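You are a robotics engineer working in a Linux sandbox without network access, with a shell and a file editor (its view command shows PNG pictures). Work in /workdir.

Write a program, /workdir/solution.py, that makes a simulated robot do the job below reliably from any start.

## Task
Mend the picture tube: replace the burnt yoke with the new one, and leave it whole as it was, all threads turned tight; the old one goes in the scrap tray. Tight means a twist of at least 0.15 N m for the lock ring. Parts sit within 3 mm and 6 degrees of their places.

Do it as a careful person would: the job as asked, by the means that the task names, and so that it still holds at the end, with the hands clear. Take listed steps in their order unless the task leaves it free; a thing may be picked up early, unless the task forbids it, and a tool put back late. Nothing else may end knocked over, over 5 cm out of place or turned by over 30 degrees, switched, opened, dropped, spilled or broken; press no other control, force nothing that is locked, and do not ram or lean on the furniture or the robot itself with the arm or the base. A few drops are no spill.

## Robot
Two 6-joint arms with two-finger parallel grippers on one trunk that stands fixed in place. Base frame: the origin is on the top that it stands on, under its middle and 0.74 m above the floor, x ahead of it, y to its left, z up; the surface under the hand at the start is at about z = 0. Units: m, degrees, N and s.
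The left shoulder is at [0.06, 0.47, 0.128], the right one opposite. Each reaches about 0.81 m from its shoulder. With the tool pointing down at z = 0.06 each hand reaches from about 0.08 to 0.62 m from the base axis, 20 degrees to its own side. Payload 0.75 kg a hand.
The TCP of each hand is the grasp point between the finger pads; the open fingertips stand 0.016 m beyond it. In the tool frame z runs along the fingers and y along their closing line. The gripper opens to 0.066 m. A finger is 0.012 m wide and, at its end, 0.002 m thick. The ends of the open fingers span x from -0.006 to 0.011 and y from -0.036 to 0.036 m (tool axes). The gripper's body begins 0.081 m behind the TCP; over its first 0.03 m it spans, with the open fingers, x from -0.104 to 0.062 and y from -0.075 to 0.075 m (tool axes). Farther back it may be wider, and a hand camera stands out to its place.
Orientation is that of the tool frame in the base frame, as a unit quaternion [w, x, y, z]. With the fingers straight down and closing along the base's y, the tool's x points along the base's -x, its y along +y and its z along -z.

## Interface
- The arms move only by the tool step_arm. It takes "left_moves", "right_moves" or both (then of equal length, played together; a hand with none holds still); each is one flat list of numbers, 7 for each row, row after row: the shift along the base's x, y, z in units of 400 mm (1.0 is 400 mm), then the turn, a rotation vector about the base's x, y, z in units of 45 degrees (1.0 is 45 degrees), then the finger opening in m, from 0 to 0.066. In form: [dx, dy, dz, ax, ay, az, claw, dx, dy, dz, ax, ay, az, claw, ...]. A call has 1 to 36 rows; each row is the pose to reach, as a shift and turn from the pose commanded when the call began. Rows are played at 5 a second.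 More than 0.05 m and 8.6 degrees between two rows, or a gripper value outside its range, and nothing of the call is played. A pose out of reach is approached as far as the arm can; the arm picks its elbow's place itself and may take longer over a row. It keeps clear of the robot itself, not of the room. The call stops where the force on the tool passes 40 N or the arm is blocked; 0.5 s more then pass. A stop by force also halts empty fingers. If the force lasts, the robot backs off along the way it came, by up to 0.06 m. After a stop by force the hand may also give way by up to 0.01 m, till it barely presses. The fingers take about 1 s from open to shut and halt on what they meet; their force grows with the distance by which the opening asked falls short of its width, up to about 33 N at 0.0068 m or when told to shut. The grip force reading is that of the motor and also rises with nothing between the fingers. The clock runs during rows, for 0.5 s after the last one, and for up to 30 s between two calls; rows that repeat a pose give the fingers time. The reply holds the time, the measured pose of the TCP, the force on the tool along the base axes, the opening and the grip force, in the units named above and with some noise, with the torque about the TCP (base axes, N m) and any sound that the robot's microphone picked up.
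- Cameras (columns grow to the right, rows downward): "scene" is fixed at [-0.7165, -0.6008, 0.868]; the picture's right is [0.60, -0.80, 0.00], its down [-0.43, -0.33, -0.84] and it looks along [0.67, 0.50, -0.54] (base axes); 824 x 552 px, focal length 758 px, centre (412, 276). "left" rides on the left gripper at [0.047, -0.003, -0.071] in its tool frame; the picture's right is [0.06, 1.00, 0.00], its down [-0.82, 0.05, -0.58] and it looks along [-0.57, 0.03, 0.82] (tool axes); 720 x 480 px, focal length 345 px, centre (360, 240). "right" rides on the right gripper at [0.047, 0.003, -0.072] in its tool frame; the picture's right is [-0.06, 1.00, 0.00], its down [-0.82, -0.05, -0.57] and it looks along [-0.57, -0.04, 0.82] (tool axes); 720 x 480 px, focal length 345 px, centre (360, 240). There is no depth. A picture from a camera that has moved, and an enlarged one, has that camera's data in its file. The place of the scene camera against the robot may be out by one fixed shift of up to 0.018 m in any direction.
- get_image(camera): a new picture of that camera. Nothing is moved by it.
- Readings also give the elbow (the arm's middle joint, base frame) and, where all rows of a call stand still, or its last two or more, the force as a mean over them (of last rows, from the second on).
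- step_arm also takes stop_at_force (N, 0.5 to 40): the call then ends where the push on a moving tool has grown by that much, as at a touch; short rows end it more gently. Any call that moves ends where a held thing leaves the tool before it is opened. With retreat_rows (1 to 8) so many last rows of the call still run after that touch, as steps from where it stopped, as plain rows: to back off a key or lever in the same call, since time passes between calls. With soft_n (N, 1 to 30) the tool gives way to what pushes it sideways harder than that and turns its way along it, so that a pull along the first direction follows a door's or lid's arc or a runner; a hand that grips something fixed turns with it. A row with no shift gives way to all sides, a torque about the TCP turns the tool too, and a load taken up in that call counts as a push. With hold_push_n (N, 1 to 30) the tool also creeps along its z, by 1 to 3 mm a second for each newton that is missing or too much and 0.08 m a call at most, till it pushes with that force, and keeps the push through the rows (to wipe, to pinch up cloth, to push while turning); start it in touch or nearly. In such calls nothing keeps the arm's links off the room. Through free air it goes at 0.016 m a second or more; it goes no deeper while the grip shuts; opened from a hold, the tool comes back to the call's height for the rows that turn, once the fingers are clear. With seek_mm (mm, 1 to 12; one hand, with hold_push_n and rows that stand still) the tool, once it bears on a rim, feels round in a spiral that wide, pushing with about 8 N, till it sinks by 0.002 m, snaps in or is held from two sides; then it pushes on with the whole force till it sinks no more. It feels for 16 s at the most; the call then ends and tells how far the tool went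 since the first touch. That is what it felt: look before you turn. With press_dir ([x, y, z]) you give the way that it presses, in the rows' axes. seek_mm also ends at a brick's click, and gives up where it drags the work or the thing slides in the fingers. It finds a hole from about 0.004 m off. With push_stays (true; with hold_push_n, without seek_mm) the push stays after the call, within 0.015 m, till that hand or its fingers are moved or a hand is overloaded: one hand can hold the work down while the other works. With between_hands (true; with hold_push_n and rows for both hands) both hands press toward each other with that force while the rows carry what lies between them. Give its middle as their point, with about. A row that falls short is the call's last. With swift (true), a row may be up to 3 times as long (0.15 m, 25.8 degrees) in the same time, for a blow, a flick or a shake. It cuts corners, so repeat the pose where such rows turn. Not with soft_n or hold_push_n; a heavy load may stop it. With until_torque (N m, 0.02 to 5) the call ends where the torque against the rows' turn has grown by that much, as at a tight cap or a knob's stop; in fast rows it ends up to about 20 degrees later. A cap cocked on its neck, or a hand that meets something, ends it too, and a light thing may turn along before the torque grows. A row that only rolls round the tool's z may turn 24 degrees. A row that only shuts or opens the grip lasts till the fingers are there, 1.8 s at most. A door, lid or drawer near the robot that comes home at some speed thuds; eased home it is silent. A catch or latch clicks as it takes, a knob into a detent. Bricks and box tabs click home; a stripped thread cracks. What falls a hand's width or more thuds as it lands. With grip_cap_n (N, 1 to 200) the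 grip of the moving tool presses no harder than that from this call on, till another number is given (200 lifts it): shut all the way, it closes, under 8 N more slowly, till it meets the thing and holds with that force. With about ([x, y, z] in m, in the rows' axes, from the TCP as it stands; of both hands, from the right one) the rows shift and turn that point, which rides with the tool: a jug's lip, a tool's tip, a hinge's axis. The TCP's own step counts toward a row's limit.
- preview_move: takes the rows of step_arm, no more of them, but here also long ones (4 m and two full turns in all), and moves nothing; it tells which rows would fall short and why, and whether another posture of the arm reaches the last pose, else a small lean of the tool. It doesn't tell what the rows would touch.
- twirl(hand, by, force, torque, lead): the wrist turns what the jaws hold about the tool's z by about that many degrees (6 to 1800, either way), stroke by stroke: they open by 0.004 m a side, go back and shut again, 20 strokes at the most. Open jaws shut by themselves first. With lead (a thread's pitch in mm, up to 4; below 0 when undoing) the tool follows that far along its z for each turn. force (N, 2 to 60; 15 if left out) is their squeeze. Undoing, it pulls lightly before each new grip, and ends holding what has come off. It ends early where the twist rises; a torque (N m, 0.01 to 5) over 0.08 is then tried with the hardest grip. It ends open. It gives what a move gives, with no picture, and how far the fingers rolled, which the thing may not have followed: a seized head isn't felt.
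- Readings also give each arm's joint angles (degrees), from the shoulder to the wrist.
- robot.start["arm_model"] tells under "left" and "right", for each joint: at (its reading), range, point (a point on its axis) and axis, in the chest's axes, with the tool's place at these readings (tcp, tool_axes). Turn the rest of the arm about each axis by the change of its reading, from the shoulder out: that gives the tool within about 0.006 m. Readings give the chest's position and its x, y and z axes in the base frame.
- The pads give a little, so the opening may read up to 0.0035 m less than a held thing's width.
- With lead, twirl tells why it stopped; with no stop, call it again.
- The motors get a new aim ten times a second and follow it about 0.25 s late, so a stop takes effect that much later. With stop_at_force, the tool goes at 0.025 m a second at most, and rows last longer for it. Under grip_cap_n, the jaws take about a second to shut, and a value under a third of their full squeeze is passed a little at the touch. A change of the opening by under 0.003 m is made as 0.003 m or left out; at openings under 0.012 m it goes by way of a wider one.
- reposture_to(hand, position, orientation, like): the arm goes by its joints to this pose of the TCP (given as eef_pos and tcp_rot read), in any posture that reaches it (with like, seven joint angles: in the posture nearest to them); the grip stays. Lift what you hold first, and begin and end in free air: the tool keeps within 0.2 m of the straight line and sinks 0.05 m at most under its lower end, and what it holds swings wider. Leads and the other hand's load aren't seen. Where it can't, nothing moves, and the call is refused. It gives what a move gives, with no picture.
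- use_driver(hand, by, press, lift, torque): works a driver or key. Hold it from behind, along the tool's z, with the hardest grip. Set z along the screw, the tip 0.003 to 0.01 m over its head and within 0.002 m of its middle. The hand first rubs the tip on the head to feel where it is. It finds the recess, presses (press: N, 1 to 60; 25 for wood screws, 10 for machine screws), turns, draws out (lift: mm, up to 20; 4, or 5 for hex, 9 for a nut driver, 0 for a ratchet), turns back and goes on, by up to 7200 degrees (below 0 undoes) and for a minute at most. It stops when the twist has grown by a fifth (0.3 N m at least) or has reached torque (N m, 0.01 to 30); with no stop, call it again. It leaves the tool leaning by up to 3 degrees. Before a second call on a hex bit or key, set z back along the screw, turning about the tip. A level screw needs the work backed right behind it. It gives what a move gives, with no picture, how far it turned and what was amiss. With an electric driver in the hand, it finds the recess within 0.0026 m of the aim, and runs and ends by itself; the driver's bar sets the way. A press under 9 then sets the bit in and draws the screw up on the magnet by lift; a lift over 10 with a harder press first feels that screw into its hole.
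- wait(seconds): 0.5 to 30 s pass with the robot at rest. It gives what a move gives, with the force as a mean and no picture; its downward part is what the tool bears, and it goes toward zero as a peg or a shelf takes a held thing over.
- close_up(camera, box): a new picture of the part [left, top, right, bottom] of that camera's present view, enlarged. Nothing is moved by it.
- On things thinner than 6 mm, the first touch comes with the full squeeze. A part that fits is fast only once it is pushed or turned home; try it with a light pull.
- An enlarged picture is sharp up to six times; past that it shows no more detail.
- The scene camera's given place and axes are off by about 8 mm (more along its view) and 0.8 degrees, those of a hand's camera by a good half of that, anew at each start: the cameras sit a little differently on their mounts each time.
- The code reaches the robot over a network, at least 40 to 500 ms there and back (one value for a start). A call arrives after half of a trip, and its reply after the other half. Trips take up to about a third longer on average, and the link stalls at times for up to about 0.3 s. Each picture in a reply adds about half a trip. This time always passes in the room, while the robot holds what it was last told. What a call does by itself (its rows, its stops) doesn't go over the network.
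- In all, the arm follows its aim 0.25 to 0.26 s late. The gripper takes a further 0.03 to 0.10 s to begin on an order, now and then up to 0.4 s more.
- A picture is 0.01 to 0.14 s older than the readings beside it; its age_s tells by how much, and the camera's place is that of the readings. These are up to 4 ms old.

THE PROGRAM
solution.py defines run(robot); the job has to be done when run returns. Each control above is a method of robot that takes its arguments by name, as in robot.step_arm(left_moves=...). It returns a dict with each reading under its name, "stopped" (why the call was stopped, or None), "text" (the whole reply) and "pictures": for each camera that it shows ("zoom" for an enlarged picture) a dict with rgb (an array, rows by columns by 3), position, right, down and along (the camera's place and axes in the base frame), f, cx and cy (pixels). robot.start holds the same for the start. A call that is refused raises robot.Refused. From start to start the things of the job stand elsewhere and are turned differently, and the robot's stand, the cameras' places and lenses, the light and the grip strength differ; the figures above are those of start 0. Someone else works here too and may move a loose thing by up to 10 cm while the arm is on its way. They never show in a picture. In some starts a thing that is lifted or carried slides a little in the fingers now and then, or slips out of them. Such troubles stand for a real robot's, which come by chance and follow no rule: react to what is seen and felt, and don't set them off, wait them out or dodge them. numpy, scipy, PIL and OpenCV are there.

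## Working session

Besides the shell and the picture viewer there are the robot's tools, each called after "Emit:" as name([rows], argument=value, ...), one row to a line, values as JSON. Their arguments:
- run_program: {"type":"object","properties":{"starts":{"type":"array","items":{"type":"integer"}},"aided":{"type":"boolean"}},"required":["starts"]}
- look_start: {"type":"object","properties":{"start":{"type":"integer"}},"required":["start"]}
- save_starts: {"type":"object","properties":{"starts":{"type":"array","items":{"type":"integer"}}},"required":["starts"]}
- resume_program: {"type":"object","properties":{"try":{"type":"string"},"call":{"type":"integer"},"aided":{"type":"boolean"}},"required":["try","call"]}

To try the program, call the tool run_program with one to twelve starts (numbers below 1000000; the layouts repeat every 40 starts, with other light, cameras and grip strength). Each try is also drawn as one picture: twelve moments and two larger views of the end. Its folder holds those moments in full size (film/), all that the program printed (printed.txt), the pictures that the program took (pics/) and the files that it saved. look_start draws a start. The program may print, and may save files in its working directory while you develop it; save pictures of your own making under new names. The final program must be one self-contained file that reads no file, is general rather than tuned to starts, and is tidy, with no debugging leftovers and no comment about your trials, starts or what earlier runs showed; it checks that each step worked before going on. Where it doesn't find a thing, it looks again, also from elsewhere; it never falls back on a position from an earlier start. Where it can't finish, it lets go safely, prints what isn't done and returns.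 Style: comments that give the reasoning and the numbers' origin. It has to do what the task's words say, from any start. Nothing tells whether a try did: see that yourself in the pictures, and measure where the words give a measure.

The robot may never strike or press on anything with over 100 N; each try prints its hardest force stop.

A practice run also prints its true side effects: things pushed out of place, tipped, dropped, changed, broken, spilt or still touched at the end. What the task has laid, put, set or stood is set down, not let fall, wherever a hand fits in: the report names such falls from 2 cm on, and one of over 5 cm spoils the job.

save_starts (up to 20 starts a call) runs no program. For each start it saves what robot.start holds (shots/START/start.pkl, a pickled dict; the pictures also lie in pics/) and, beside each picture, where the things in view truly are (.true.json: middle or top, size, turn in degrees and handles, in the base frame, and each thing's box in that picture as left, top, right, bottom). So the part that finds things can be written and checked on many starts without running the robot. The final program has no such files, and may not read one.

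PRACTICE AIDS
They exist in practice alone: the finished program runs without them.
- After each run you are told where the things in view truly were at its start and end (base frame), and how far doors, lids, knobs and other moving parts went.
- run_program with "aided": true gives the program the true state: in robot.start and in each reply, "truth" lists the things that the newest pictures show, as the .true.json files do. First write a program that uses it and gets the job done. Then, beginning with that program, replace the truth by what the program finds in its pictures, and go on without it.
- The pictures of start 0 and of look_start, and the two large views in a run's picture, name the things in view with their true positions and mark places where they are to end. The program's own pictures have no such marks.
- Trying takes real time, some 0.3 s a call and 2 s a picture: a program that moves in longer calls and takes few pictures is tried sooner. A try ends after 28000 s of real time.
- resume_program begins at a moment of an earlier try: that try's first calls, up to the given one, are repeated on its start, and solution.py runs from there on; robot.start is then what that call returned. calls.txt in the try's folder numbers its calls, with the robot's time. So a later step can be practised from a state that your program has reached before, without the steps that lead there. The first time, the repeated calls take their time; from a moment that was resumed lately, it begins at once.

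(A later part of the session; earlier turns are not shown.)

```bash
cd /workdir && ls && wc -l src/* && cat my/build.sh && cat src/p5_job.py
```

```text
__pycache__
my
pics
runs
shots
solution.py
src
start0
   51 src/dev.py
   99 src/p1_geom.py
   66 src/p2_parts.py
  249 src/p3_vis.py
  314 src/p4_arm.py
  642 src/p5_job.py
   51 src/x1.py
   22 src/x2.py
 1494 total
cd /workdir; cat src/p1_geom.py src/p2_parts.py src/p3_vis.py src/p4_arm.py src/p5_job.py src/dev.py > solution.py; python3 -m py_compile solution.py


# ---------------------------------------------------------------- the table

CELL = 5 * MM

# Points on the open hand, in the tool frame: fingertips, fingers, camera, and the body with its bracket.
HAND = np.array([[0, y, z] for side in (-1, 1) for y, z in ((37 * side, 16), (52 * side, -15), (75 * side, -50))]
                + [[80, y, -55] for y in (-25, 25)]
                + [[x, y, -81] for x in (-120, -75, -30, 15, 62) for y in (-75, 0, 75)]) * MM


class Table:
    """A map of where the table has been seen bare."""

    def __init__(self):
        self.origin = np.array([-0.2, -0.9])
        ij = np.moveaxis(np.indices((200, 360)), 0, -1)
        self.cells = np.dstack([self.origin + ij * CELL, np.zeros(ij.shape[:2])])
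        self.bare, self.covered = np.zeros(ij.shape[:2]), np.zeros(ij.shape[:2])

    def add(self, view, tube, weight=1):
        """Count a view's votes. What is known to be bare, or else the strip round the stand, shows it the table's colour."""
        strip = apply(tube, np.vstack([screen_outline(100 + mm, 85 + mm, 8, 0) for mm in (12, 24)]))
        mask = bare_table(view, np.vstack([strip, self.cells[::3, ::3][self.room()[::3, ::3] > 0.02]]))
        if mask.any():
            pixels = view.project(self.cells)
            seen = view.inside(pixels) & (view.pick(view.silhouette(view.cover, 4), pixels) == 0)
            seen &= norm(self.cells - view.pose[:3, 3], axis=-1) < 0.7
            self.bare += weight * (seen & view.pick(mask, pixels))
            self.covered += weight * (seen & ~view.pick(mask, pixels))

    def room(self):
        """For each cell, the distance to the nearest that is not known to be bare. Specks do not count."""
        bare = cv2.medianBlur((self.bare > self.covered).astype(np.uint8), 3)
        return cv2.distanceTransform(bare, cv2.DIST_L2, 5) * CELL

    def at(self, values, points):
        ij = np.clip(np.round((points[..., :2] - self.origin) / CELL).astype(int), 0, np.array(values.shape) - 1)
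        return values[ij[..., 0], ij[..., 1]]


# ---------------------------------------------------------------- the job

ABOVE_NECK = NECK_TOP + 8  # mm: a part's foot at this height is clear of the pins
THREAD_START = 157         # mm: the lock ring's foot rests here before it is screwed down
STROKE = 300               # degrees: most of the wrist's roll, and whole flats of the lock ring
TIGHT = 0.3                # N m as read: twice what is asked, as up to 0.05 of it is the wrist's own friction
MOST_MISHAPS = 12


def grip_on(part, heading):
    """The tool's pose in a part's frame. The pads' middle is 3 mm off the wrist's axis, about which the lock ring turns."""
    ahead = 0 if part is LOCK_RING else 3
    return upright(yaw=heading) @ hand(np.array([ahead, 0, part.grip[0] + TIPS]) * MM, 0)


def solids(model, T):
    return [points for points, _ in placed(model, T)]


class Job:
    def __init__(self, robot):
        self.arms = [Arm(robot, side) for side in ('right', 'left')]
        self.table = Table()
        self.worker = self.arm = self.arms[0]  # the arm that works on the tube, and the one that is out now
        self.stack = list(OLD_STACK)           # what is on the tube, from the bottom up
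        self.unsure = set()                    # those of them that have not been seen to sit right
        self.poses = {}                        # where the things on the table were last seen
        self.part = None                       # the part being handled
        self.lost = self.scrapped = False

    # -------- looking round

    def rest(self, arm):
        arm.travel(hand(arm.around(0.24, 0, TRAVEL_Z), 0))

    def use(self, arm):
        """Only one arm is out at a time, so that they never meet."""
        if arm is not self.arm:
            self.rest(self.arm)
            self.arm = arm
        return arm

    def look_round(self, arm, direction):
        """Six views from above, which together show the table all round this side of the arm."""
        for roll in np.arange(-150, 151, 60) * (1 if arm.roll < 0 else -1):
            arm.travel(hand(arm.around(0.27, direction, TRAVEL_Z), direction - roll))
            yield arm.look()

    def inward(self, arm):
        """The direction from an arm's shoulder to the work in front of the robot."""
        return -50 * np.sign(arm.shoulder[1])

    def get_bearings(self, arm):
        """Find the tube, calibrate the arm on it and map the table."""
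        views, matches = [], []
        self.use(arm)
        for direction in self.inward(arm) * np.array([1, 1.5, 0]):
            views += self.look_round(arm, direction)
            arm.find_fingers(views[-6:])
            matches = [match for match in (search_tube(arm.place(view)) for view in views) if match]
            log('tube in', [round(m.share, 2) for m in matches])  #DEV
            if matches:
                break
        else:
            raise Trouble('the picture tube is not to be seen')
        arm.calibrate(matches)
        # Near views from several sides tell the joints' offsets apart. They stay above the tube's own ground,
        # or as near to it as the arm gets.
        radius, direction = arm.polar(arm.tube[:3, 3])
        for roll, z in ((-80, 0.26), (0, 0.25), (80, 0.26), (0, 0.33)):
            place = arm.tube[:3, 3] - 0.04 * toward(direction - roll)
            while arm.ceiling(arm.polar(place)[0]) < z:
                place -= 0.01 * toward(direction)
            dx, dy, _ = arm.tube[:3, 3] - place
            arm.travel(hand(place + [0, 0, z], np.degrees(np.arctan2(dy, dx))))
            views.append(arm.look())
            match = Match(views[-1], TUBE.model, arm.tube, 5, 1.5, narrowing(views[-1], raised(arm.tube, 100), 8))
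            match = match if match.share > 0.7 else search_tube(views[-1])
            log('near', match and round(match.share, 2))  #DEV
            if match:
                matches.append(match)
                miss = arm.calibrate(matches)
        if len(matches) < 3 or miss > 1.5:
            raise Trouble(f'the {arm.side} camera gives no clear view of the tube')
        self.rest(arm)
        return [arm.place(view) for view in views]

    def survey(self):
        for arm in self.arms:
            arm.take_aim()
            self.rest(arm)
        views = [view for arm in self.arms for view in self.get_bearings(arm)]
        for _ in range(2):  # the second round spreads from what the first has found
            for view in views:
                self.table.add(view, self.arms[0].tube)
        for part in (NEW_YOKE, TRAY):
            match = next((match for view in views for match in self.search_table(view, part) if match.share > 0.75), None)
            if match:
                self.poses[part] = level(match.pose)
            else:
                self.find(part, self.arms)
            note('survey', part, self.poses[part])  #DEV
        self.worker = min(self.arms, key=lambda arm: (not self.reaches_neck(arm), arm.polar(self.poses[NEW_YOKE][:3, 3])[0]))

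    def search_table(self, view, part, around=None, radius=0.45):
        """Matches of a part on the table. The leaflet's drawings of it have no bare table round them."""
        matches = search(view, part, view.pose[:3, 3] if around is None else around, radius)
        room = self.table.room()
        return [match for match in matches
                if np.mean(self.table.at(room, apply(match.pose, disc(part.radius + 30, 0))) > 0) > 0.15]

    def find(self, part, arms):
        """Look for a thing all over the table."""
        for share in (1, 0, 1.6):
            for arm in arms:
                for view in self.look_round(self.use(arm), share * self.inward(arm)):
                    match = best_of(self.search_table(view, part))
                    if match:
                        self.poses[part] = level(match.pose)
                        return
        raise Trouble(f'the {part.name} is not to be found')

    def see_tube(self, arm, view, unsure=None):
        """Correct where this arm has the tube, by a view from where it is about to work."""
        neck = np.array([0, 0, 0.17])
        for mm in (3, 10):
            match = Match(view, tube_model(self.stack, unsure), arm.tube, mm, (0.3, 0.3, 1), narrowing(view, raised(arm.tube, 150), mm),
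                          pivot=apply(arm.tube, neck))
            log('    tube %.2f' % match.share, match.hits, mmdeg(gap(match.pose @ frame(neck), arm.tube @ frame(neck))))  #DEV
            if match.share > 0.6:
                arm.tube = upright(apply(match.pose, neck) - neck, yaw_of(match.pose))
                return
        raise Mishap('the tube does not look as it should')

    def see_top(self, arm, view, part):
        """The pose of a part on the neck, on top of what is under it, or None if it is not there."""
        self.see_tube(arm, view, part)
        heights = (part.seat, THREAD_START) if part is LOCK_RING else (part.seat,)
        if part is not BOARD:
            view = view.behind(solids(neck_above(part.seat + part.height + 2), arm.tube))
        match = best_of(filter(None, (match_standing(view, part, raised(arm.tube, z), 2) for z in heights)))
        log('    top', part.name, match and ('%.2f' % match.share, match.hits, mmdeg(gap(match.pose, raised(arm.tube, part.seat)))))  #DEV
        return match and upright([*arm.tube[:2, 3], match.pose[2, 3]], yaw_of(match.pose))

    def see_loose(self, view, part):
        """The pose of a thing on the table: where it was last, or up to 10 cm away if someone has moved it."""
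        match = match_standing(view, part, self.poses[part])
        match = match or best_of(self.search_table(view, part, self.poses[part][:3, 3], 0.13))
        log('    loose', part.name, match and ('%.2f' % match.share, match.hits, mmdeg(gap(match.pose, self.poses[part]))))  #DEV
        if match:
            # Of the turns that look alike, keep the one nearest to the last.
            last = yaw_of(self.poses[part])
            self.poses[part] = upright(match.pose[:3, 3], last + wrap(yaw_of(match.pose) - last, part.symmetry))
        return match and self.poses[part]

    def see_load(self, arm):
        """Look how the part sits in the fingers. Returns the view, with the part as something in the way."""
        view, part = arm.look(), arm.load
        pivot = apply(arm.pose, [0, 0, TIPS * MM])
        T = arm.pose @ arm.held
        match, slid = (Match(view, part.model, T, mm, deg, narrowing(view, T, mm), pivot) for mm, deg in ((2, 1), (6, 8)))
        if slid.hits.sum() > 1.15 * match.hits.sum():
            match = slid
        log('    load', part.name, '%.2f' % match.share, match.hits, match.tried, mmdeg(gap(match.pose, T)), 'SLID' * (match is slid))  #DEV
        if match.share > 0.5:
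            arm.held = inv(arm.pose) @ match.pose
        return view.behind(solids(part.model, arm.pose @ arm.held))

    # -------- room for the hand

    def crowding(self, arm, T, part):
        """How badly the open hand at T, there for this part, is hemmed in: 0 if it has room all round."""
        points = apply(T, HAND)
        # Upright cylinders (place, radius, top) round the trunk, the arm's own base, the tube and the loose things.
        tube = arm.tube[:2, 3]
        known = [((0, 0), 0.05, 0.1), ((-0.03, 0), 0.045, 1), (arm.shoulder[:2], 0.1, 0.03), (arm.shoulder[:2], 0.06, 0.22),
                 (tube, 0.09, 0.045), (tube, 0.06, 0.075), (tube, 0.035, 0.2)]
        known += [(pose[:2, 3], p.radius * MM, p.height * MM) for p, pose in self.poses.items() if p not in (part, TRAY)]
        depth = np.max([np.minimum(radius + 0.02 - norm(points[:, :2] - place, axis=1), top + 0.01 - points[:, 2])
                        for place, radius, top in known])
        # Anything else that is not bare table may be as tall as the leaflet.
        explained = norm(points[:, :2] - tube, axis=1) < 0.12
        for p, pose in self.poses.items():
            explained |= norm(points[:, :2] - pose[:2, 3], axis=1) < (p.radius + 25) * MM
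        unknown = ~explained & (self.table.at(self.table.bare - self.table.covered, points) <= 0)
        return max(depth, 0) / 0.02 + unknown.mean()

    def best_grip(self, arm, part, pose):
        """The grip with the most room and the least roll, and one that can bring the part to its seat."""
        def cost(grip):
            T = pose @ grip
            if not arm.reaches(raised(T, 50)):
                return np.inf
            seated = arm.tube @ grip
            stuck = part.symmetry == 360 and part is not BURNT_YOKE and abs(arm.roll_for(seated)) > 150
            return (0 if part in self.stack else self.crowding(arm, T, part)) + 10 * stuck + abs(arm.roll_for(T)) / 1800

        grip = min((grip_on(part, heading) for heading in part.grip[2] or range(0, 360, 15)), key=cost)
        log('    grip', part.name, 'cost %.2f' % cost(grip), 'heading %.0f' % heading_of(pose @ grip))  #DEV
        if cost(grip) > 12:
            raise Trouble(f'the {part.name} is out of reach')
        return grip

    def best_turn(self, arm, place):
        """The held part's pose at a place, turned so that the hand has the most room, and how hemmed in it is then."""
        def cost(pose):
            T = pose @ inv(arm.held)
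            return self.crowding(arm, T, arm.load) + abs(arm.roll_for(T)) / 1800 if arm.reaches(raised(T, 60)) else np.inf

        pose = min((upright(place, yaw) for yaw in range(0, 360, 15)), key=cost)
        return pose, cost(pose)

    def free_spot(self, arm, users):
        """A pose for the held part on bare table, which all the given arms reach."""
        cells, room = self.table.cells, self.table.room()
        fits = room > (arm.load.radius + 12) * MM
        for part, pose in self.poses.items():
            # The open fingers need 50 mm from their middle.
            fits &= norm(cells - pose[:3, 3], axis=-1) > (part.radius + 55) * MM
        for user in users:
            radius = norm(cells[..., :2] - user.shoulder[:2], axis=-1)
            fits &= (radius > 0.19) & (radius < (0.55 if len(users) > 1 else 0.41))
        # Room counts up to what the hand's body needs; beyond that, nearness to the tube.
        score = np.where(fits, np.minimum(room, 0.09) - 0.1 * norm(cells - arm.tube[:3, 3], axis=-1), -np.inf)
        options = []
        while len(options) < 8 and score.max() > -np.inf and not any(cost < 0.15 for _, cost in options):
            place = cells[np.unravel_index(score.argmax(), score.shape)]
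            options.append(self.best_turn(arm, place))
            score[norm(cells - place, axis=-1) < 0.03] = -np.inf
< truncated lines 291-359 >
...lf.poses[part])
            arm.travel(raised(self.poses[part] @ grip, 55))
            # Look from above, and again with the fingers round the part: it may be moved at any time.
            if stays(15):
                arm.settle(raised(self.poses[part] @ grip, 50), 3)
                arm.line(self.poses[part] @ grip)
                if stays(4):
                    arm.settle(self.poses[part] @ grip)
                    self.close_on(arm, part, self.poses[part])
                    del self.poses[part]
                    return arm.line(raised(arm.pose, 55))
        raise Mishap(f'the {part.name} does not stay put')

    def follows(self, arm, pulls_mm, by_mm):
        """Aim above the held part, higher each time (some 4 N a millimetre), until it comes along by so much."""
        start = arm.pose
        for mm in pulls_mm:
            arm.line(raised(start, mm), 3, learn=False)
            log('    pull', mm, mmdeg(gap(arm.pose, start)), 'F', arm.force, 'w %.1f' % (arm.opening * 1e3))  #DEV
            if arm.pose[2, 3] - start[2, 3] > by_mm * MM:
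                return True
        return False

    # -------- the lock ring

    def grip_lock_ring(self, arm, pose, roll):
        """Take the lock ring, which has this pose on the neck, by the flats for which the wrist's roll is nearest to this."""
        # One height of grip serves over the 4 mm that the ring travels.
        middle = upright(apply(arm.tube, [0, 0, (LOCK_RING.seat + THREAD_START) / 2 * MM]), yaw_of(pose))
        T = min((middle @ grip_on(LOCK_RING, heading) for heading in LOCK_RING.grip[2]),
                key=lambda T: abs(arm.roll_for(T) - roll))
        arm.grip(0.05)
        arm.spin(arm.roll - arm.roll_for(T))
        arm.line(T)
        arm.settle(T)
        self.close_on(arm, LOCK_RING, pose)

    def unscrew(self, arm, pose):
        """Turn the lock ring back stroke by stroke, until it follows a light pull. Its thread has three turns."""
        for _ in range(8):
            self.grip_lock_ring(arm, pose, STROKE / 2)
            arm.line(raised(arm.pose, 1.5), learn=False)  # lean upward, so that the arm goes with the thread
            arm.spin(STROKE)
            log('    stroke', mmdeg(gap(arm.pose @ arm.held, arm.tube)), 'F', arm.force, 'M', arm.torque)  #DEV
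            if self.follows(arm, [3], 1.5):
                return
            pose = level(arm.pose @ arm.held)
        raise Mishap('the lock ring does not come off')

    def tighten(self, arm, pose):
        """Screw the lock ring down stroke by stroke until its twist rises, then pull it tight slowly."""
        for _ in range(9):
            self.grip_lock_ring(arm, pose, -STROKE / 2)
            arm.line(raised(arm.pose, -2.5), learn=False)  # press, so that the thread takes
            arm.spin(-STROKE, 12, until_torque=0.12)
            log('    stroke', mmdeg(gap(arm.pose @ arm.held, arm.tube)), 'F', arm.force, 'M', arm.torque)  #DEV
            if arm.stopped:
                self.grip_lock_ring(arm, level(arm.pose @ arm.held), 0)
                twists = [0]
                while len(twists) < 25 and np.mean(twists[-2:]) < TIGHT:
                    arm.spin(-2)
                    twists.append(arm.torque[2])
                log('    twists', np.array(twists))  #DEV
                note('tight', LOCK_RING, arm.pose @ arm.held, arm)  #DEV
                # A weak grip slips before TIGHT; it will do if the twist has stayed well over what is asked.
                if np.mean(twists[-2:]) >= TIGHT or np.median(twists[-7:]) > 0.22:
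                    return arm.grip(WIDE_OPEN)
            pose = level(arm.pose @ arm.held)
        raise Mishap('the lock ring does not come tight')

    # -------- putting

    def beside(self, arm, T, mm):
        """T moved sideways, to the shoulder's side, so that the held part does not hide its own goal."""
        return min((T @ frame([0, side * mm * MM, 0]) for side in (-1, 1)), key=lambda T: arm.polar(T[:3, 3])[0])

    def look_down(self, arm, pose, mm):
        """A view of the held part and of the table round this pose for it, from high up."""
        T = self.beside(arm, pose @ inv(arm.held), mm)
        heading = arm.polar(T[:3, 3])[1] - np.clip(arm.roll_for(T), -160, 160)
        arm.travel(arm.aloft(hand(T[:3, 3], heading)))
        return self.see_load(arm)

    def set_down(self, arm, pose):
        """Lower the held part to this pose until it stands, let go, and see that it is there."""
        part, T = arm.load, pose @ inv(arm.held)
        arm.travel(raised(T, 55))
        if arm.feel(raised(T, 5), 13) > 4 or arm.feel(raised(T, -8), 2.5) > 14:
            raise Mishap(f'something is in the way of the {part.name}')
        self.poses[part] = level(arm.pose @ arm.held)
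        arm.grip(WIDE_OPEN)
        arm.line(raised(arm.pose, 30))
        there = self.see_loose(arm.look(), part)
        note('set down', part, self.poses[part], arm)  #DEV
        if there is None:
            raise Mishap(f'the {part.name} does not stand where it was put')

    def park(self, arm, users):
        for _ in range(4):
            pose = self.free_spot(arm, users)
            self.table.add(self.look_down(arm, pose, 100), arm.tube, weight=10)  # a fresh view outweighs the older ones
            if self.table.at(self.table.room(), pose[:3, 3]) > (arm.load.radius + 5) * MM:
                return self.set_down(arm, pose)
        raise Mishap(f'the places for the {arm.load.name} are taken')

    def scrap(self, arm):
        def goal():
            return self.best_turn(arm, self.poses[TRAY][:3, 3] * [1, 1, 0] + [0, 0, TRAY_FLOOR * MM])[0]

        if self.see_loose(self.look_down(arm, goal(), 130), TRAY) is None:
            self.find(TRAY, [arm])
        self.set_down(arm, goal())
        self.scrapped = self.in_tray(BURNT_YOKE)

    def in_tray(self, part):
        return part in self.poses and np.all(np.abs(apply(inv(self.poses[TRAY]), self.poses[part][:3, 3])[:2]) < 0.04)

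    def put_away(self, arm):
        """Get the held part out of the hand: to the tray, or to where the arm that needs it next can reach it."""
        if arm.load is not BURNT_YOKE:
            self.park(arm, {arm, self.worker})
        elif self.reaches_place(arm, self.poses[TRAY]):
            self.scrap(arm)
        else:
            self.park(arm, self.arms)

    def fit(self, arm):
        """Slide the held part down the neck, make it fast, and see that it sits right."""
        part = arm.load
        turns = sorted(range(0, 360, part.symmetry), key=lambda yaw: abs(wrap(yaw)))
        yaw = next((yaw for yaw in turns if abs(arm.roll_for(arm.tube @ upright(yaw=yaw) @ inv(arm.held))) < 155), 0)

        def tool(z):
            return arm.tube @ upright([0, 0, z * MM], yaw) @ inv(arm.held)

        arm.travel(self.beside(arm, tool(ABOVE_NECK + 4), part.radius + 12) @ frame([-0.01, 0, 0]))
        self.see_tube(arm, self.see_load(arm))
        if tilt_of(tool(0) @ DOWN) > 8:
            raise Mishap(f'the {part.name} has tilted in the fingers')
        arm.line(tool(ABOVE_NECK), 8)
        arm.settle(tool(ABOVE_NECK - 3), 0.8)
        note('over neck', part, arm.pose @ arm.held, arm)  #DEV
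        rest = THREAD_START if part is LOCK_RING else part.seat
        # Short steps until the bore has passed the glass's shoulder at 170 mm, and again near the seat.
        for z, step_mm in ((max(165, rest + 4), 4), (rest + 4, 10), (rest - 3, 3)):
            if self.height_of_load(arm) > z + 2 and arm.feel(tool(z), step_mm) > 2 and self.height_of_load(arm) > rest + 3:
                raise Mishap(f'the {part.name} does not go onto the neck')
        self.stack.append(part)
        self.unsure.add(part)
        if part is BOARD:
            self.push_home(arm)
        arm.grip(WIDE_OPEN)
        note('fitted', part, raised(arm.tube, part.seat), arm)  #DEV
        pose = self.inspect(arm, part, heading_of(arm.pose))
        if part is LOCK_RING and pose is not None:
            self.tighten(arm, pose)
            pose = self.check_rings(arm)
        if not self.sits_right(arm, part, pose):
            raise Mishap(f'the {part.name} does not sit right')
        self.unsure.remove(part)

    def push_home(self, arm):
        """Aim below the board, lower each time, until it snaps onto its pins."""
        start = arm.pose
        for mm in range(3, 20, 2):
            arm.line(raised(start, -mm), 3, learn=False)
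            log('    push', mm, mmdeg(gap(arm.pose, start)), 'F', arm.force, 'w %.1f' % (arm.opening * 1e3))  #DEV
            if arm.heard_a_click():
                return arm.line(arm.pose, learn=False)
        raise Mishap('the neck board does not snap home')

    def sits_right(self, arm, part, pose):
        """Well within the 3 mm and 6 degrees that the task allows. The lock ring's turn is set by its thread."""
        if pose is None:
            return False
        off = gap(pose, raised(arm.tube, part.seat))
        return abs(off[2]) < 2 * MM and (part is LOCK_RING or abs(wrap(off[5], part.symmetry)) < 4)

    def check_rings(self, arm):
        """The lock ring's pose. It can drag the ring under it round as it comes tight, so look at that one too."""
        heading = yaw_of(arm.tube) + 90
        pose = self.inspect(arm, LOCK_RING, min(heading, heading + 180, key=lambda h: abs(arm.roll_for(hand(arm.tube[:3, 3], h)))))
        ring = RINGS[-1]
        view = arm.look().behind(solids(LOCK_RING.model, raised(arm.tube, LOCK_RING.seat)) + solids(neck_above(165), arm.tube))
        match = match_standing(view, ring, raised(arm.tube, ring.seat), 2)
        log('    under', match and ('%.2f' % match.share, match.hits, mmdeg(gap(match.pose, raised(arm.tube, ring.seat)))))  #DEV
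        if match and not self.sits_right(arm, ring, match.pose):
            self.unsure.add(ring)
        return pose

    # -------- the steps

    def parts_done(self):
        """How many parts, from the bottom up, are as they are to stay."""
        right = [have is want and have not in self.unsure for have, want in zip(self.stack, NEW_STACK)]
        return (right + [False]).index(False)

    def undone(self):
        return ([f'the {part.name} is not fitted' for part in NEW_STACK[self.parts_done():]]
                + ['the burnt yoke is not in the scrap tray'] * (not self.scrapped))

    def step(self):
        """Do the next thing that the state of the work asks for. After a mishap the same rules pick up the thread."""
        done = self.parts_done()
        if self.lost:
            self.track_down(self.arm, self.part)
        elif self.arm.load:
            self.put_away(self.arm)
        elif len(self.stack) > done:
            self.part = self.stack[-1]
            # The burnt yoke goes straight to the tray if one arm reaches both.
            arm = next((arm for arm in self.arms if self.part is BURNT_YOKE and self.reaches_neck(arm)
                        and self.reaches_place(arm, self.poses[TRAY])), self.worker)
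            log('=== off', self.part.name, arm.side)  #DEV
            self.take_from_tube(self.use(arm), self.part)
            self.put_away(arm)
        else:
            self.part = NEW_STACK[done] if done < len(NEW_STACK) else BURNT_YOKE
            goal = self.poses[TRAY] if self.part is BURNT_YOKE else self.worker.tube
            arm = min(self.arms, key=lambda arm: (not self.reaches_place(arm, self.poses[self.part]),
                                                  not self.reaches_place(arm, goal), arm is not self.worker))
            log('=== on', self.part.name, arm.side)  #DEV
            self.take_from_table(self.use(arm), self.part)
            if arm is self.worker and self.part is not BURNT_YOKE:
                self.fit(arm)
            else:
                self.put_away(arm)

    def get_clear(self):
        """After a mishap: leave a part that is on the neck there, keep hold of any other, and bring the hand up."""
        arm = self.arm
        arm.pause()
        if arm.load in self.stack and not arm.is_empty():
            arm.feel(raised(arm.pose, min(-1, arm.load.seat - self.height_of_load(arm))), 6)
        if arm.load in self.stack or arm.load is None or arm.is_empty():
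            self.lost = self.part is not None
            arm.grip(WIDE_OPEN)
        elif norm(arm.pose[:2, 3] - arm.tube[:2, 3]) < 0.02 and self.height_of_load(arm) < ABOVE_NECK:
            arm.feel(raised(arm.pose, ABOVE_NECK + 4 - self.height_of_load(arm)), 12)
        arm.line(arm.aloft(arm.pose))
        arm.take_aim()

    def track_down(self, arm, part):
        """Find out where a part has got to: on the neck, near the hand, or elsewhere on the table."""
        log('=== track', part.name)  #DEV
        near = self.poses.get(part, at_height(arm.pose, 0))
        if norm(near[:2, 3] - arm.tube[:2, 3]) < 0.08 or part in self.stack:
            if part not in self.stack:
                self.stack.append(part)
            self.unsure.add(part)
            if self.inspect(arm, part, arm.polar(arm.tube[:3, 3])[1]) is None:
                self.stack.remove(part)
        if part not in self.stack:
            self.poses[part] = level(near)
            radius, direction = arm.polar(near[:3, 3])
            arm.travel(arm.aloft(hand(arm.around(np.clip(radius - 0.08, 0.15, 0.45), direction, 0), direction)))
            if self.see_loose(arm.look(), part) is None:
                del self.poses[part]
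                self.find(part, sorted(self.arms, key=lambda other: other is not arm))
            self.scrapped = self.in_tray(BURNT_YOKE)
        note('tracked', part, self.poses.get(part), arm)  #DEV
        self.lost = False

    def work(self):
        if not restore(self):  #DEV
            self.survey()  #DEV
        #FINAL self.survey()
        mishaps, clear = 0, True
        while self.undone():
            checkpoint(self)  #DEV
            try:
                if not clear:
                    self.get_clear()
                    clear = True
                self.step()
            except Mishap as mishap:
                log('!!!', mishap)  #DEV
                note('mishap', self.part, None, self.arm)  #DEV
                mishaps, clear = mishaps + 1, False
                if mishaps > MOST_MISHAPS:
                    raise
                print(f'Trying again: {mishap}.')

    def finish(self):
        """Leave nothing in the hand and the hands clear of the work."""
        if self.undone():
            self.get_clear()
            if self.arm.load:
                self.park(self.arm, [self.arm])
        self.rest(self.arm)


def run(robot):
    robot = Spy(robot)  #DEV
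    job = JOB[0] = Job(robot)  #DEV
    #FINAL job = Job(robot)
    for stage in (job.work, job.finish):
        try:
            stage()
        except Trouble as trouble:
            log('GIVE UP', traceback.format_exc())  #DEV
            print(f'Giving up: {trouble}.')
    print('Not done: ' + '; '.join(job.undone()) + '.' if job.undone() else 'The picture tube is mended.')
```

```bash
cd /workdir && cat src/p4_arm.py && cat src/dev.py
```

```text
# ---------------------------------------------------------------- the arms

DOWN = frame(R=np.diag([-1.0, 1.0, -1.0]))  # the tool with its fingers straight down, the camera looking along x
TIPS = 16                                   # mm by which the fingertips stand beyond the TCP
WIDE_OPEN = 0.066
TRAVEL_Z = 0.34                             # a yoke hanging from the fingers then clears the 0.27 m high leaflet
JOINTS = [0, 1, 3, 4, 5, 6]                 # the third of the seven listed joints does not move

# A finger, in mm from its inner face in the tool frame: the tip that stands out in the hand's picture,
# the part that adjoins it, and a generous hull of the whole.
FINGER_TIP = [[8.15, 0, 15.8], [8.15, 1.5, 15.8], [-1.8, 0, 15.8], [14.2, 15.1, -14.55], [-12.6, 2.9, -14.55]]
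FINGER_ROOT = [[14.2, 15.1, -14.55], [-12.6, 2.9, -14.55], [12.2, 13, -11.5], [-11.6, 2.9, -11.5],
               [-12.6, 2.9, -25], [14.2, 15.1, -25]]
FINGER = [[8.2, 0, 16], [8.2, 2, 16], [-1.8, 0, 16], [17, 22, -30], [-22, 4, -45], [20, 3, -30],
          [20, 40, -50], [-20, 30, -50]]


def both_fingers(shape, opening):
    return [(np.array(shape) * MM + [0, opening / 2, 0]) * [1, side, 1] for side in (-1, 1)]


def hand(p, heading):
    """The tool pointing down at p. The heading is the way that its camera looks."""
    return upright(p, heading) @ DOWN


def heading_of(T):
    return yaw_of(T @ DOWN)


class Arm:
    """One arm. Poses given to it and told by it are true ones: the readings corrected by `calibrate`."""

    def __init__(self, robot, side):
        self.robot, self.side = robot, side
        model = robot.start['arm_model'][side]
        chest = frame(robot.start['chest position'], np.transpose(robot.start['chest axes']))
        self.points = apply(chest, np.array(model['point'])[JOINTS])
        axes = np.array(model['axis'])[JOINTS] @ chest[:3, :3].T
        self.axes = axes / norm(axes, axis=1, keepdims=True)
        self.zero = np.array(model['at'])[JOINTS]
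        self.tool = chest @ frame(model['tcp'], Rotation.from_matrix(np.transpose(model['tool_axes'])).as_matrix())
        self.offsets, self.shift, self.wobble = np.zeros(6), np.zeros(3), np.eye(4)
        # Friction and weight keep a joint this many degrees behind its aim, when it has moved up or down.
        # These are measured at half reach; `follow` learns them anew all the time.
        self.lag_up = np.array([0.1, -0.1, 0.0, 0.3, 0.45, 0.2])
        self.lag_down = np.array([-0.2, -1.8, -0.8, -0.1, -0.25, -0.3])
        self.read(robot.start)
        self.aim, self.claw = self.tcp, WIDE_OPEN
        picture = robot.start['pictures'][side]
        axes = np.column_stack([picture['right'], picture['down'], picture['along']])
        self.mount = inv(self.tcp) @ frame(picture['position'], Rotation.from_matrix(axes).as_matrix())
        self.tube = None              # the tube's pose as this arm has it
        self.load = self.held = None  # the part in the fingers, and its pose in the tool frame

    def read(self, reply):
        w, x, y, z = reply[self.side + '_tcp_rot']
        self.tcp = frame(reply[self.side + '_eef_pos'], Rotation.from_quat([x, y, z, w]).as_matrix())
        # The pose is read more finely than the joint angles are.
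        self.joints = self.inverse(self.tcp, np.array(reply[self.side + '_joint angles'])[JOINTS], steps=2)
        self.force = np.array(reply[self.side + '_force'])
        self.torque = np.array(reply[self.side + '_torque'])
        self.opening = reply[self.side + '_gripper_width']
        self.stopped, self.text = reply['stopped'], reply['text']

    # -------- kinematics

    def forward(self, joints):
        """The tool's pose as the readings have it, and its change per degree of each joint."""
        T, axes, points = np.eye(4), [], []
        for point, axis, R in zip(self.points, self.axes, turn(self.axes * (joints - self.zero)[:, None])):
            axes.append(T[:3, :3] @ axis)
            points.append(apply(T, point))
            T = T @ about(point, R)
        T = T @ self.tool
        return T, np.hstack([np.radians(np.cross(axes, T[:3, 3] - points)), axes]).T

    def inverse(self, T, joints, steps=25):
        for _ in range(steps):
            now, J = self.forward(joints)
            step = np.linalg.lstsq(J, gap(T, now), rcond=1e-5)[0]
            joints = joints + step / max(1, np.abs(step[:5]).max() / 15)
            if np.abs(step).max() < 1e-3:
                break
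        return joints

    def pose_at(self, joints):
        return frame(self.shift) @ self.forward(joints + self.offsets)[0]

    def joints_at(self, T, near):
        return self.inverse(frame(-self.shift) @ T, near + self.offsets) - self.offsets

    @property
    def pose(self):
        return self.pose_at(self.joints)

    @property
    def shoulder(self):
        return self.points[1] + self.shift

    def polar(self, p):
        """Distance and direction of a place from the shoulder."""
        dx, dy = p[:2] - self.shoulder[:2]
        return np.hypot(dx, dy), np.degrees(np.arctan2(dy, dx))

    def around(self, radius, direction, z):
        return np.r_[(self.shoulder + radius * toward(direction))[:2], z]

    def ceiling(self, radius):
        """How high the tool can point down at this distance.

        The elbow stays bent by 18 degrees, and the forearm rises by 29 degrees at most, which keeps
        the wrist 7 degrees from its end.
        """
        shoulder, elbow, wrist = self.points[[1, 2, 4]]
        upper, fore = norm(elbow - shoulder), norm(wrist - elbow)
        out, up, _ = fore * toward(29)
        by_elbow = np.sqrt(max((np.cos(np.radians(9)) * (upper + fore)) ** 2 - radius ** 2, 0))
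        by_wrist = up + np.sqrt(max(upper ** 2 - (radius - out) ** 2, 0))
        return self.shoulder[2] + min(by_elbow, by_wrist) - norm(self.tool[:3, 3] - wrist)

    def roll_for(self, T):
        """The wrist's roll, clockwise as seen from above, for a tool that points down."""
        return wrap(self.polar(T[:3, 3])[1] - heading_of(T))

    @property
    def roll(self):
        # The left arm counts its turns about the vertical the other way.
        return (self.joints[5] + self.offsets[5]) * np.sign(self.axes[0, 2])

    def reaches(self, T):
        """The wrist rolls 175 degrees each way, of which its offset may take 8."""
        radius = self.polar(T[:3, 3])[0]
        return radius > 0.1 and T[2, 3] <= self.ceiling(radius) + 1e-6 and abs(self.roll_for(T)) < 166

    def aloft(self, T):
        """The pose above T in which to travel."""
        return at_height(T, min(TRAVEL_Z, self.ceiling(self.polar(T[:3, 3])[0])))

    # -------- moving

    def take_aim(self):
        """Rows count from the commanded pose, which no reading tells: command a known one."""
        self.aim = self.tcp
        x, y, z, w = Rotation.from_matrix(self.aim[:3, :3]).as_quat().tolist()
        self.read(self.robot.reposture_to(hand=self.side, position=self.aim[:3, 3].tolist(), orientation=[w, x, y, z],
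                                          like=np.insert(self.joints, 2, 0).tolist()))

    def play(self, aims, **options):
        """Send commanded poses as rows, in as many calls as it takes, until done or stopped."""
        for first in range(0, len(aims), 36):
            rows = [np.r_[gap(T, self.aim) / [0.4, 0.4, 0.4, 45, 45, 45], self.claw] for T in aims[first:first + 36]]
            try:
                self.read(self.robot.step_arm(**{self.side + '_moves': np.ravel(rows).tolist()}, **options))
            except self.robot.Refused as refusal:
                raise Mishap(f'a move was refused ({refusal})')
            self.aim = self.tcp if self.stopped else aims[first + len(rows) - 1]
            if self.load and self.is_empty():
                raise Mishap(f'the {self.load.name} slipped out of the fingers')
            if self.stopped:
                return

    def follow(self, postures, learn=True):
        """Lead the joints through these postures, each aimed ahead by what friction holds it back."""
        lag = self.inverse(self.aim, self.joints) - self.joints
        aims, way, mark = [], np.zeros(6), self.joints
        for joints in postures:
            moving = np.abs(joints - mark) > 0.07  # less than this is the readings' noise
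            way = np.where(moving, np.sign(joints - mark), way)
            mark = np.where(moving, joints, mark)
            lag = np.select([way > 0, way < 0], [self.lag_up, self.lag_down], lag)
            aims.append(self.forward(joints + lag)[0])
        self.play(aims + aims[-1:])
        if self.stopped:
            raise Mishap(f'the {self.side} arm was stopped ({self.stopped})')
        miss = postures[-1] - self.joints
        log('      follow', len(postures), way.astype(int), 'miss', miss, 'lag', lag, 'F', self.force) if VERBOSE else 0  #DEV
        if learn:
            self.lag_up = np.clip(self.lag_up + 0.55 * miss * (way > 0), -1.5, 2)
            self.lag_down = np.clip(self.lag_down + 0.55 * miss * (way < 0), -3.5, 0.8)

    def line(self, T, step_mm=10, learn=True):
        """Move in a straight line, by step_mm a row. Learn nothing of friction while touching things."""
        start = self.pose
        way = gap(T, start)
        rows = max(2, int(max(norm(way[:3]) / (step_mm * MM), norm(way[3:]) / 5)) + 1)
        postures = [self.joints]
        for share in np.arange(1, rows + 1) / rows:
            between = frame(start[:3, 3] + share * way[:3], turn(share * way[3:]) @ start[:3, :3])
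            postures.append(self.joints_at(between, postures[-1]))
        self.follow(postures[1:], learn)

    def travel(self, T, over=True):
        """Go to T round the shoulder: straight up, across above everything and straight down, unless `over` is off."""
        if not self.reaches(T):
            raise Mishap(f'the {self.side} arm does not reach the place')
        start, goal = (np.r_[self.polar(P[:3, 3]), P[2, 3]] for P in (self.pose, T))
        across = np.linspace(start, goal, 12)
        if over:
            across[:, 2] = [min(TRAVEL_Z, self.ceiling(radius)) for radius in across[:, 0]]
        places = np.vstack([np.linspace(start, across[0], 8)[1:], across[1:], np.linspace(across[-1], goal, 8)[1:]])
        # The wrist rolls only up there, and never the way across its end.
        rolls = np.interp(np.arange(len(places)), [6, 17], [self.roll, self.roll_for(T)])
        path = [self.joints]
        for place, roll in zip(places, rolls):
            path.append(self.joints_at(hand(self.around(*place), place[1] - roll), path[-1]))
        path = np.array(path + [self.joints_at(T, path[-1])])
        poses = [self.forward(joints)[0] for joints in path]
        steps = np.array([gap(B, A) for A, B in zip(poses, poses[1:])])
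        # 22 mm and 5.5 degrees a row leave room for the lag within step_arm's limits of 50 mm and 8.6 degrees.
        turns = np.maximum(norm(steps[:, 3:], axis=1), np.abs(np.diff(path[:, 5])) / 2)
        rows = np.r_[0, np.cumsum(np.maximum(norm(steps[:, :3], axis=1) / 0.022, turns / 5.5) + 1e-6)]
        at = np.linspace(0, rows[-1], int(rows[-1]) + 3)[1:]
        self.follow(np.column_stack([np.interp(at, rows, joint) for joint in path.T]))

    def settle(self, T, within_mm=1.0):
        """Correct the last millimetres, in free air."""
        for _ in range(6):
            miss = gap(T, self.pose)
            if norm(miss[:3] * [1, 1, 0.6]) < within_mm * MM and norm(miss[3:]) < within_mm:
                break
            self.line(T, 4)
        log('    settle', _, mmdeg(gap(T, self.pose)))  #DEV

    def feel(self, T, step_mm):
        """Go up or down to T in short steps, until something holds the tool back. Tells how many mm are left.

        The force is read to no better than 7 N, but the soft arm shows a touch: it stays behind, and
        presses with only some 3 N for each millimetre.
        """
        way = np.sign(T[2, 3] - self.pose[2, 3])
        while True:
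            left = way * (T[2, 3] - self.pose[2, 3]) / MM
            step = min(step_mm, left)
            self.line(raised(T, way * (step - left)), 3, learn=False)
            now = way * (T[2, 3] - self.pose[2, 3]) / MM
            log('     feel %.1f->%.1f' % (left, now), mmdeg(gap(T, self.pose))[[0, 1, 3, 4, 5]], 'F', self.force) if VERBOSE else 0  #DEV
            if now < 1 or left - now < 0.35 * step:
                log('    feel ends %.1f' % now, mmdeg(gap(T, self.pose))[[0, 1, 3, 4, 5]], 'F', self.force)  #DEV
                return now

    def spin(self, deg, row_deg=20, **options):
        """Roll the wrist, anticlockwise as seen from above. A call's rows cannot tell more than half a turn."""
        while abs(deg) > 0.1:
            now = np.clip(deg, -150, 150)
            angles = np.linspace(0, -now, int(np.ceil(abs(now) / row_deg)) + 1)[1:]
            self.play([self.aim @ upright(yaw=angle) for angle in angles], **options)
            if self.stopped:
                return
            deg -= now

    def grip(self, opening):
        self.claw, self.load = float(opening), None
        self.play([self.aim] * 3)

    def is_empty(self):
        """No part is thinner than 8 mm, and the pads give by 3.5 mm at most."""
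        return self.opening < 4 * MM

    def pause(self):
        self.read(self.robot.wait(seconds=1))

    def heard_a_click(self):
        return any(sound in self.text for sound in ('snap', 'click'))

    # -------- seeing

    def look(self):
        view = View(self.robot.get_image(camera=self.side)['pictures'][self.side])
        view.joints, view.opening = self.joints, self.opening
        return self.place(view)

    def place(self, view):
        """Give a view its pose by what is now known of the arm."""
        tool = self.pose_at(view.joints)
        view.pose = tool @ self.wobble @ self.mount
        view.cover = [apply(tool, finger) for finger in both_fingers(FINGER, view.opening)]
        return view

    def find_fingers(self, views):
        """Correct the camera's place on the hand, which is some millimetres out, by the fingers' outlines."""
        def matches(view):
            model = [(p, 'dark') for p in both_fingers(FINGER_TIP, view.opening)]
            model += [(p, None) for p in both_fingers(FINGER_ROOT, view.opening)]
            view = copy.copy(view)
            view.cover = []
            return [Match(view, model, self.pose_at(view.joints) @ frame(np.array([x, y, 0]) * MM), 5, 0.4, (25, 15, 8, 4, 2.5))
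                    for x in (-7, 0, 7) for y in (-6, 0, 6)]

        best = best_of(match for view in views for match in matches(view))
        log('fingers %.2f' % best.share, best.hits, mmdeg(gap(inv(best.pose) @ best.view.pose, self.mount)))  #DEV
        if best.share < 0.75:
            raise Trouble(f'the {self.side} camera does not show the fingers')
        self.mount = inv(best.pose) @ best.view.pose

    def calibrate(self, matches):
        """Find the joints' offsets and the tube's pose from matches of the tube, which stands upright at z = 0."""
        # What is to be expected: joint offsets (degrees), a shift (m), a turn of the camera about the
        # fingertips (degrees), and the error of the tube's place (m) and turn (degrees).
        spread = np.r_[1.5, 0.6, 0.6, 3, 3, 3, [6 * MM] * 3, [0.3] * 3, 0.05, 0.05, 10]
        guess = matches[0].pose

        def misses(x):
            self.offsets, self.shift, wobble, (dx, dy, yaw) = np.split(x * spread, [6, 9, 12])
            self.wobble = about(np.array([0, 0, TIPS * MM]), turn(wobble))
            self.tube = upright([guess[0, 3] + dx, guess[1, 3] + dy, 0], yaw_of(guess) + yaw)
            return np.concatenate([match.misses(self.tube, self.pose_at(match.view.joints) @ self.wobble @ self.mount) / 2
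                                   for match in matches] + [x])

        left = misses(least_squares(misses, np.zeros(len(spread)), loss='soft_l1').x)
        log('calibrate', len(matches), self.offsets, self.shift * 1e3, self.tube[:3, 3] * 1e3, '%.1f' % yaw_of(self.tube), 'px %.2f' % (2 * np.median(np.abs(left))))  #DEV
        return 2 * np.median(np.abs(left))


# ---- development wrapper
import pickle,time,traceback
np.set_printoptions(precision=2,suppress=True,linewidth=220,legacy='1.25')
LOG=open('log.txt','w'); PICS=[]; CALLS=[0]; VERBOSE=True; SPY=[None]
def log(*x): print('[%d]'%CALLS[0],*x,file=LOG,flush=True)
def mmdeg(g): return np.r_[g[:3]*1e3,g[3:]].round(1)
class Spy:
    def __init__(s,robot): s.r=robot; s.start=robot.start; s.Refused=robot.Refused; s.truth=robot.start.get('truth'); SPY[0]=s
    def __getattr__(s,name):
        def f(**kw):
            CALLS[0]+=1
            r=getattr(s.r,name)(**kw)
            if r.get('truth'): s.truth=r['truth']
            extra=[l for l in r['text'].split('\n') if l.strip() and not l.startswith(('left','right','chest','t:'))]
            if name not in('get_image','close_up') and (extra or r['stopped']): log('   >>',name,' | '.join(extra)[:300],'|',r['stopped'] if str(r['stopped'])[:30] not in r['text'] else '')
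            return r
        return f
_look=Arm.look
def look(self,tag=''):
    v=_look(self)
    PICS.append(dict(call=CALLS[0],tag=tag,side=self.side,view=v,tool=self.pose,f=v.f,opening=self.opening,truth=self.robot.truth,joints=self.joints,tube=self.tube,load=self.load and self.load.name,held=self.held)); return v
Arm.look=look
def note(what,part,pose,arm=None):
    if part is None: return
    name=part.name.replace(' ring',' magnet ring') if part in RINGS else part.name
    t=[t for t in SPY[0].truth or [] if t['name']==name and 'centre' in t]
    log('  *',what,part.name,None if pose is None else (pose[:3,3]*1e3).round(1),None if pose is None else '%.1f'%yaw_of(pose),'w %.1f'%(arm.opening*1e3) if arm else '','| last truth',*([t[0]['centre'][:2],t[0]['foot_top_z'][0],t[0]['yaw'],t[0]['tilt']] if t else []))
PARTS={p.name:p for p in OLD_STACK+[NEW_YOKE,TRAY]}; PARTS[None]=None; STATES={}; RESUME=None; JOB=[None]
def nm(p): return p and p.name
def checkpoint(job):
    STATES[CALLS[0]]=dict(call=CALLS[0],arms=[{**{k:copy.deepcopy(v) for k,v in a.__dict__.items() if k not in('robot','load')},'load':nm(a.load)} for a in job.arms],worker=job.arms.index(job.worker),arm=job.arms.index(job.arm),
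        stack=[p.name for p in job.stack],unsure=[p.name for p in job.unsure],part=nm(job.part),lost=job.lost,scrapped=job.scrapped,poses={p.name:T for p,T in job.poses.items()},bare=job.table.bare.astype(np.int16),covered=job.table.covered.astype(np.int16))
def restore(job):
    R=RESUME
    if not R: return False
    for a,d in zip(job.arms,R['arms']): a.__dict__.update(d); a.load=PARTS[a.load]
    job.worker=job.arms[R['worker']]; job.arm=job.arms[R['arm']]; job.stack=[PARTS[n] for n in R['stack']]; job.unsure={PARTS[n] for n in R['unsure']}; job.poses={PARTS[n]:T for n,T in R['poses'].items()}
    job.part=PARTS[R['part']]; job.lost=R['lost']; job.scrapped=R['scrapped']
    job.table.bare=R['bare']*1.; job.table.covered=R['covered']*1.; CALLS[0]=R['call']; return True
_run=run
def run(robot):
    if RESUME: Arm.__init__=lambda s,r,side: s.__dict__.update(robot=r,load=None)
    try: _run(robot)
    except Exception: log('CRASH',traceback.format_exc()); print('CRASH',traceback.format_exc().split('\n')[-2])
    finally:
        job=JOB[0]
        for l in PICS: v=l.pop('view'); l['pose']=v.pose; l['cover']=v.cover
        pickle.dump(PICS,open('L.pkl','wb')); pickle.dump((job.table.bare,job.table.covered),open('T.pkl','wb'))
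        pickle.dump(STATES,open('S.pkl','wb'))
```

```bash
cd /workdir && sed -n 258,335p src/p5_job.py
```

```text
        fits = room > (arm.load.radius + 12) * MM
        for part, pose in self.poses.items():
            # The open fingers need 50 mm from their middle.
            fits &= norm(cells - pose[:3, 3], axis=-1) > (part.radius + 55) * MM
        for user in users:
            radius = norm(cells[..., :2] - user.shoulder[:2], axis=-1)
            fits &= (radius > 0.19) & (radius < (0.55 if len(users) > 1 else 0.41))
        # Room counts up to what the hand's body needs; beyond that, nearness to the tube.
        score = np.where(fits, np.minimum(room, 0.09) - 0.1 * norm(cells - arm.tube[:3, 3], axis=-1), -np.inf)
        options = []
        while len(options) < 8 and score.max() > -np.inf and not any(cost < 0.15 for _, cost in options):
            place = cells[np.unravel_index(score.argmax(), score.shape)]
            options.append(self.best_turn(arm, place))
            score[norm(cells - place, axis=-1) < 0.03] = -np.inf
        if not options:
            raise Trouble(f'there is no free place for the {arm.load.name}')
        log('    spot', [(tuple((p[:2, 3] * 1e3).round()), round(c, 2)) for p, c in options])  #DEV
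        return min(options, key=lambda option: option[1])[0]

    def reaches_neck(self, arm):
        """Can this arm lift a yoke clear of the neck?"""
        return arm.ceiling(arm.polar(arm.tube[:3, 3])[0] + 0.02) > (ABOVE_NECK + 4 + COLLAR_GRIP[0] + TIPS) * MM

    def reaches_place(self, arm, pose):
        return 0.1 < arm.polar(pose[:3, 3])[0] < 0.555

    # -------- taking

    def height_of_load(self, arm):
        """Of the held part's foot above the tube's, in mm."""
        return ((arm.pose @ arm.held)[2, 3] - arm.tube[2, 3]) / MM

    def inspect(self, arm, part, heading):
        """Look down on the tube from just above it. Returns the pose of this part on the neck, or None."""
        for turned in (0, 60):
            roll = wrap(arm.polar(arm.tube[:3, 3])[1] - heading)
            T = hand(apply(arm.tube, [0, 0, (ABOVE_NECK + 12 + TIPS) * MM]), heading + turned * np.sign(roll))
            if arm.reaches(T):
                arm.travel(T, over=norm(arm.pose[:2, 3] - T[:2, 3]) > 0.02)
                pose = self.see_top(arm, arm.look(), part)
                if pose is not None:
                    return pose
        return None

    def close_on(self, arm, part, pose):
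        arm.grip(0)
        # The pads give, so the opening reads up to 3.5 mm less than the width.
        if not -5 < arm.opening / MM - part.grip[1] < 3:
            raise Mishap(f'the fingers missed the {part.name}')
        arm.load, arm.held = part, inv(arm.pose) @ pose
        arm.held[1, 3] = 0  # the fingers centre it between them
        note('gripped', part, pose, arm)  #DEV

    def take_from_tube(self, arm, part):
        pose = raised(arm.tube, part.seat)
        pose = self.inspect(arm, part, heading_of(pose @ self.best_grip(arm, part, pose)))
        if pose is None:
            raise Mishap(f'the {part.name} is not to be seen on the neck')
        self.unsure.add(part)
        if part is LOCK_RING:
            self.unscrew(arm, pose)
        else:
            T = pose @ self.best_grip(arm, part, pose)
            arm.travel(at_height(T, arm.pose[2, 3]), over=False)
            arm.line(T)
            arm.settle(T)
            self.close_on(arm, part, pose)
        if part is BOARD and not self.follows(arm, range(4, 20, 3), 2.5):
            raise Mishap('the neck board does not come off')
        if arm.feel(raised(arm.pose, ABOVE_NECK + 4 - self.height_of_load(arm)), 12) > 4:
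            raise Mishap(f'the {part.name} sticks on the neck')
        self.stack.remove(part)

    def take_from_table(self, arm, part):
        def stays(within_mm):
            before = self.poses[part]
            if self.see_loose(arm.look(), part) is None:
                raise Mishap(f'the {part.name} is not where it was')
```

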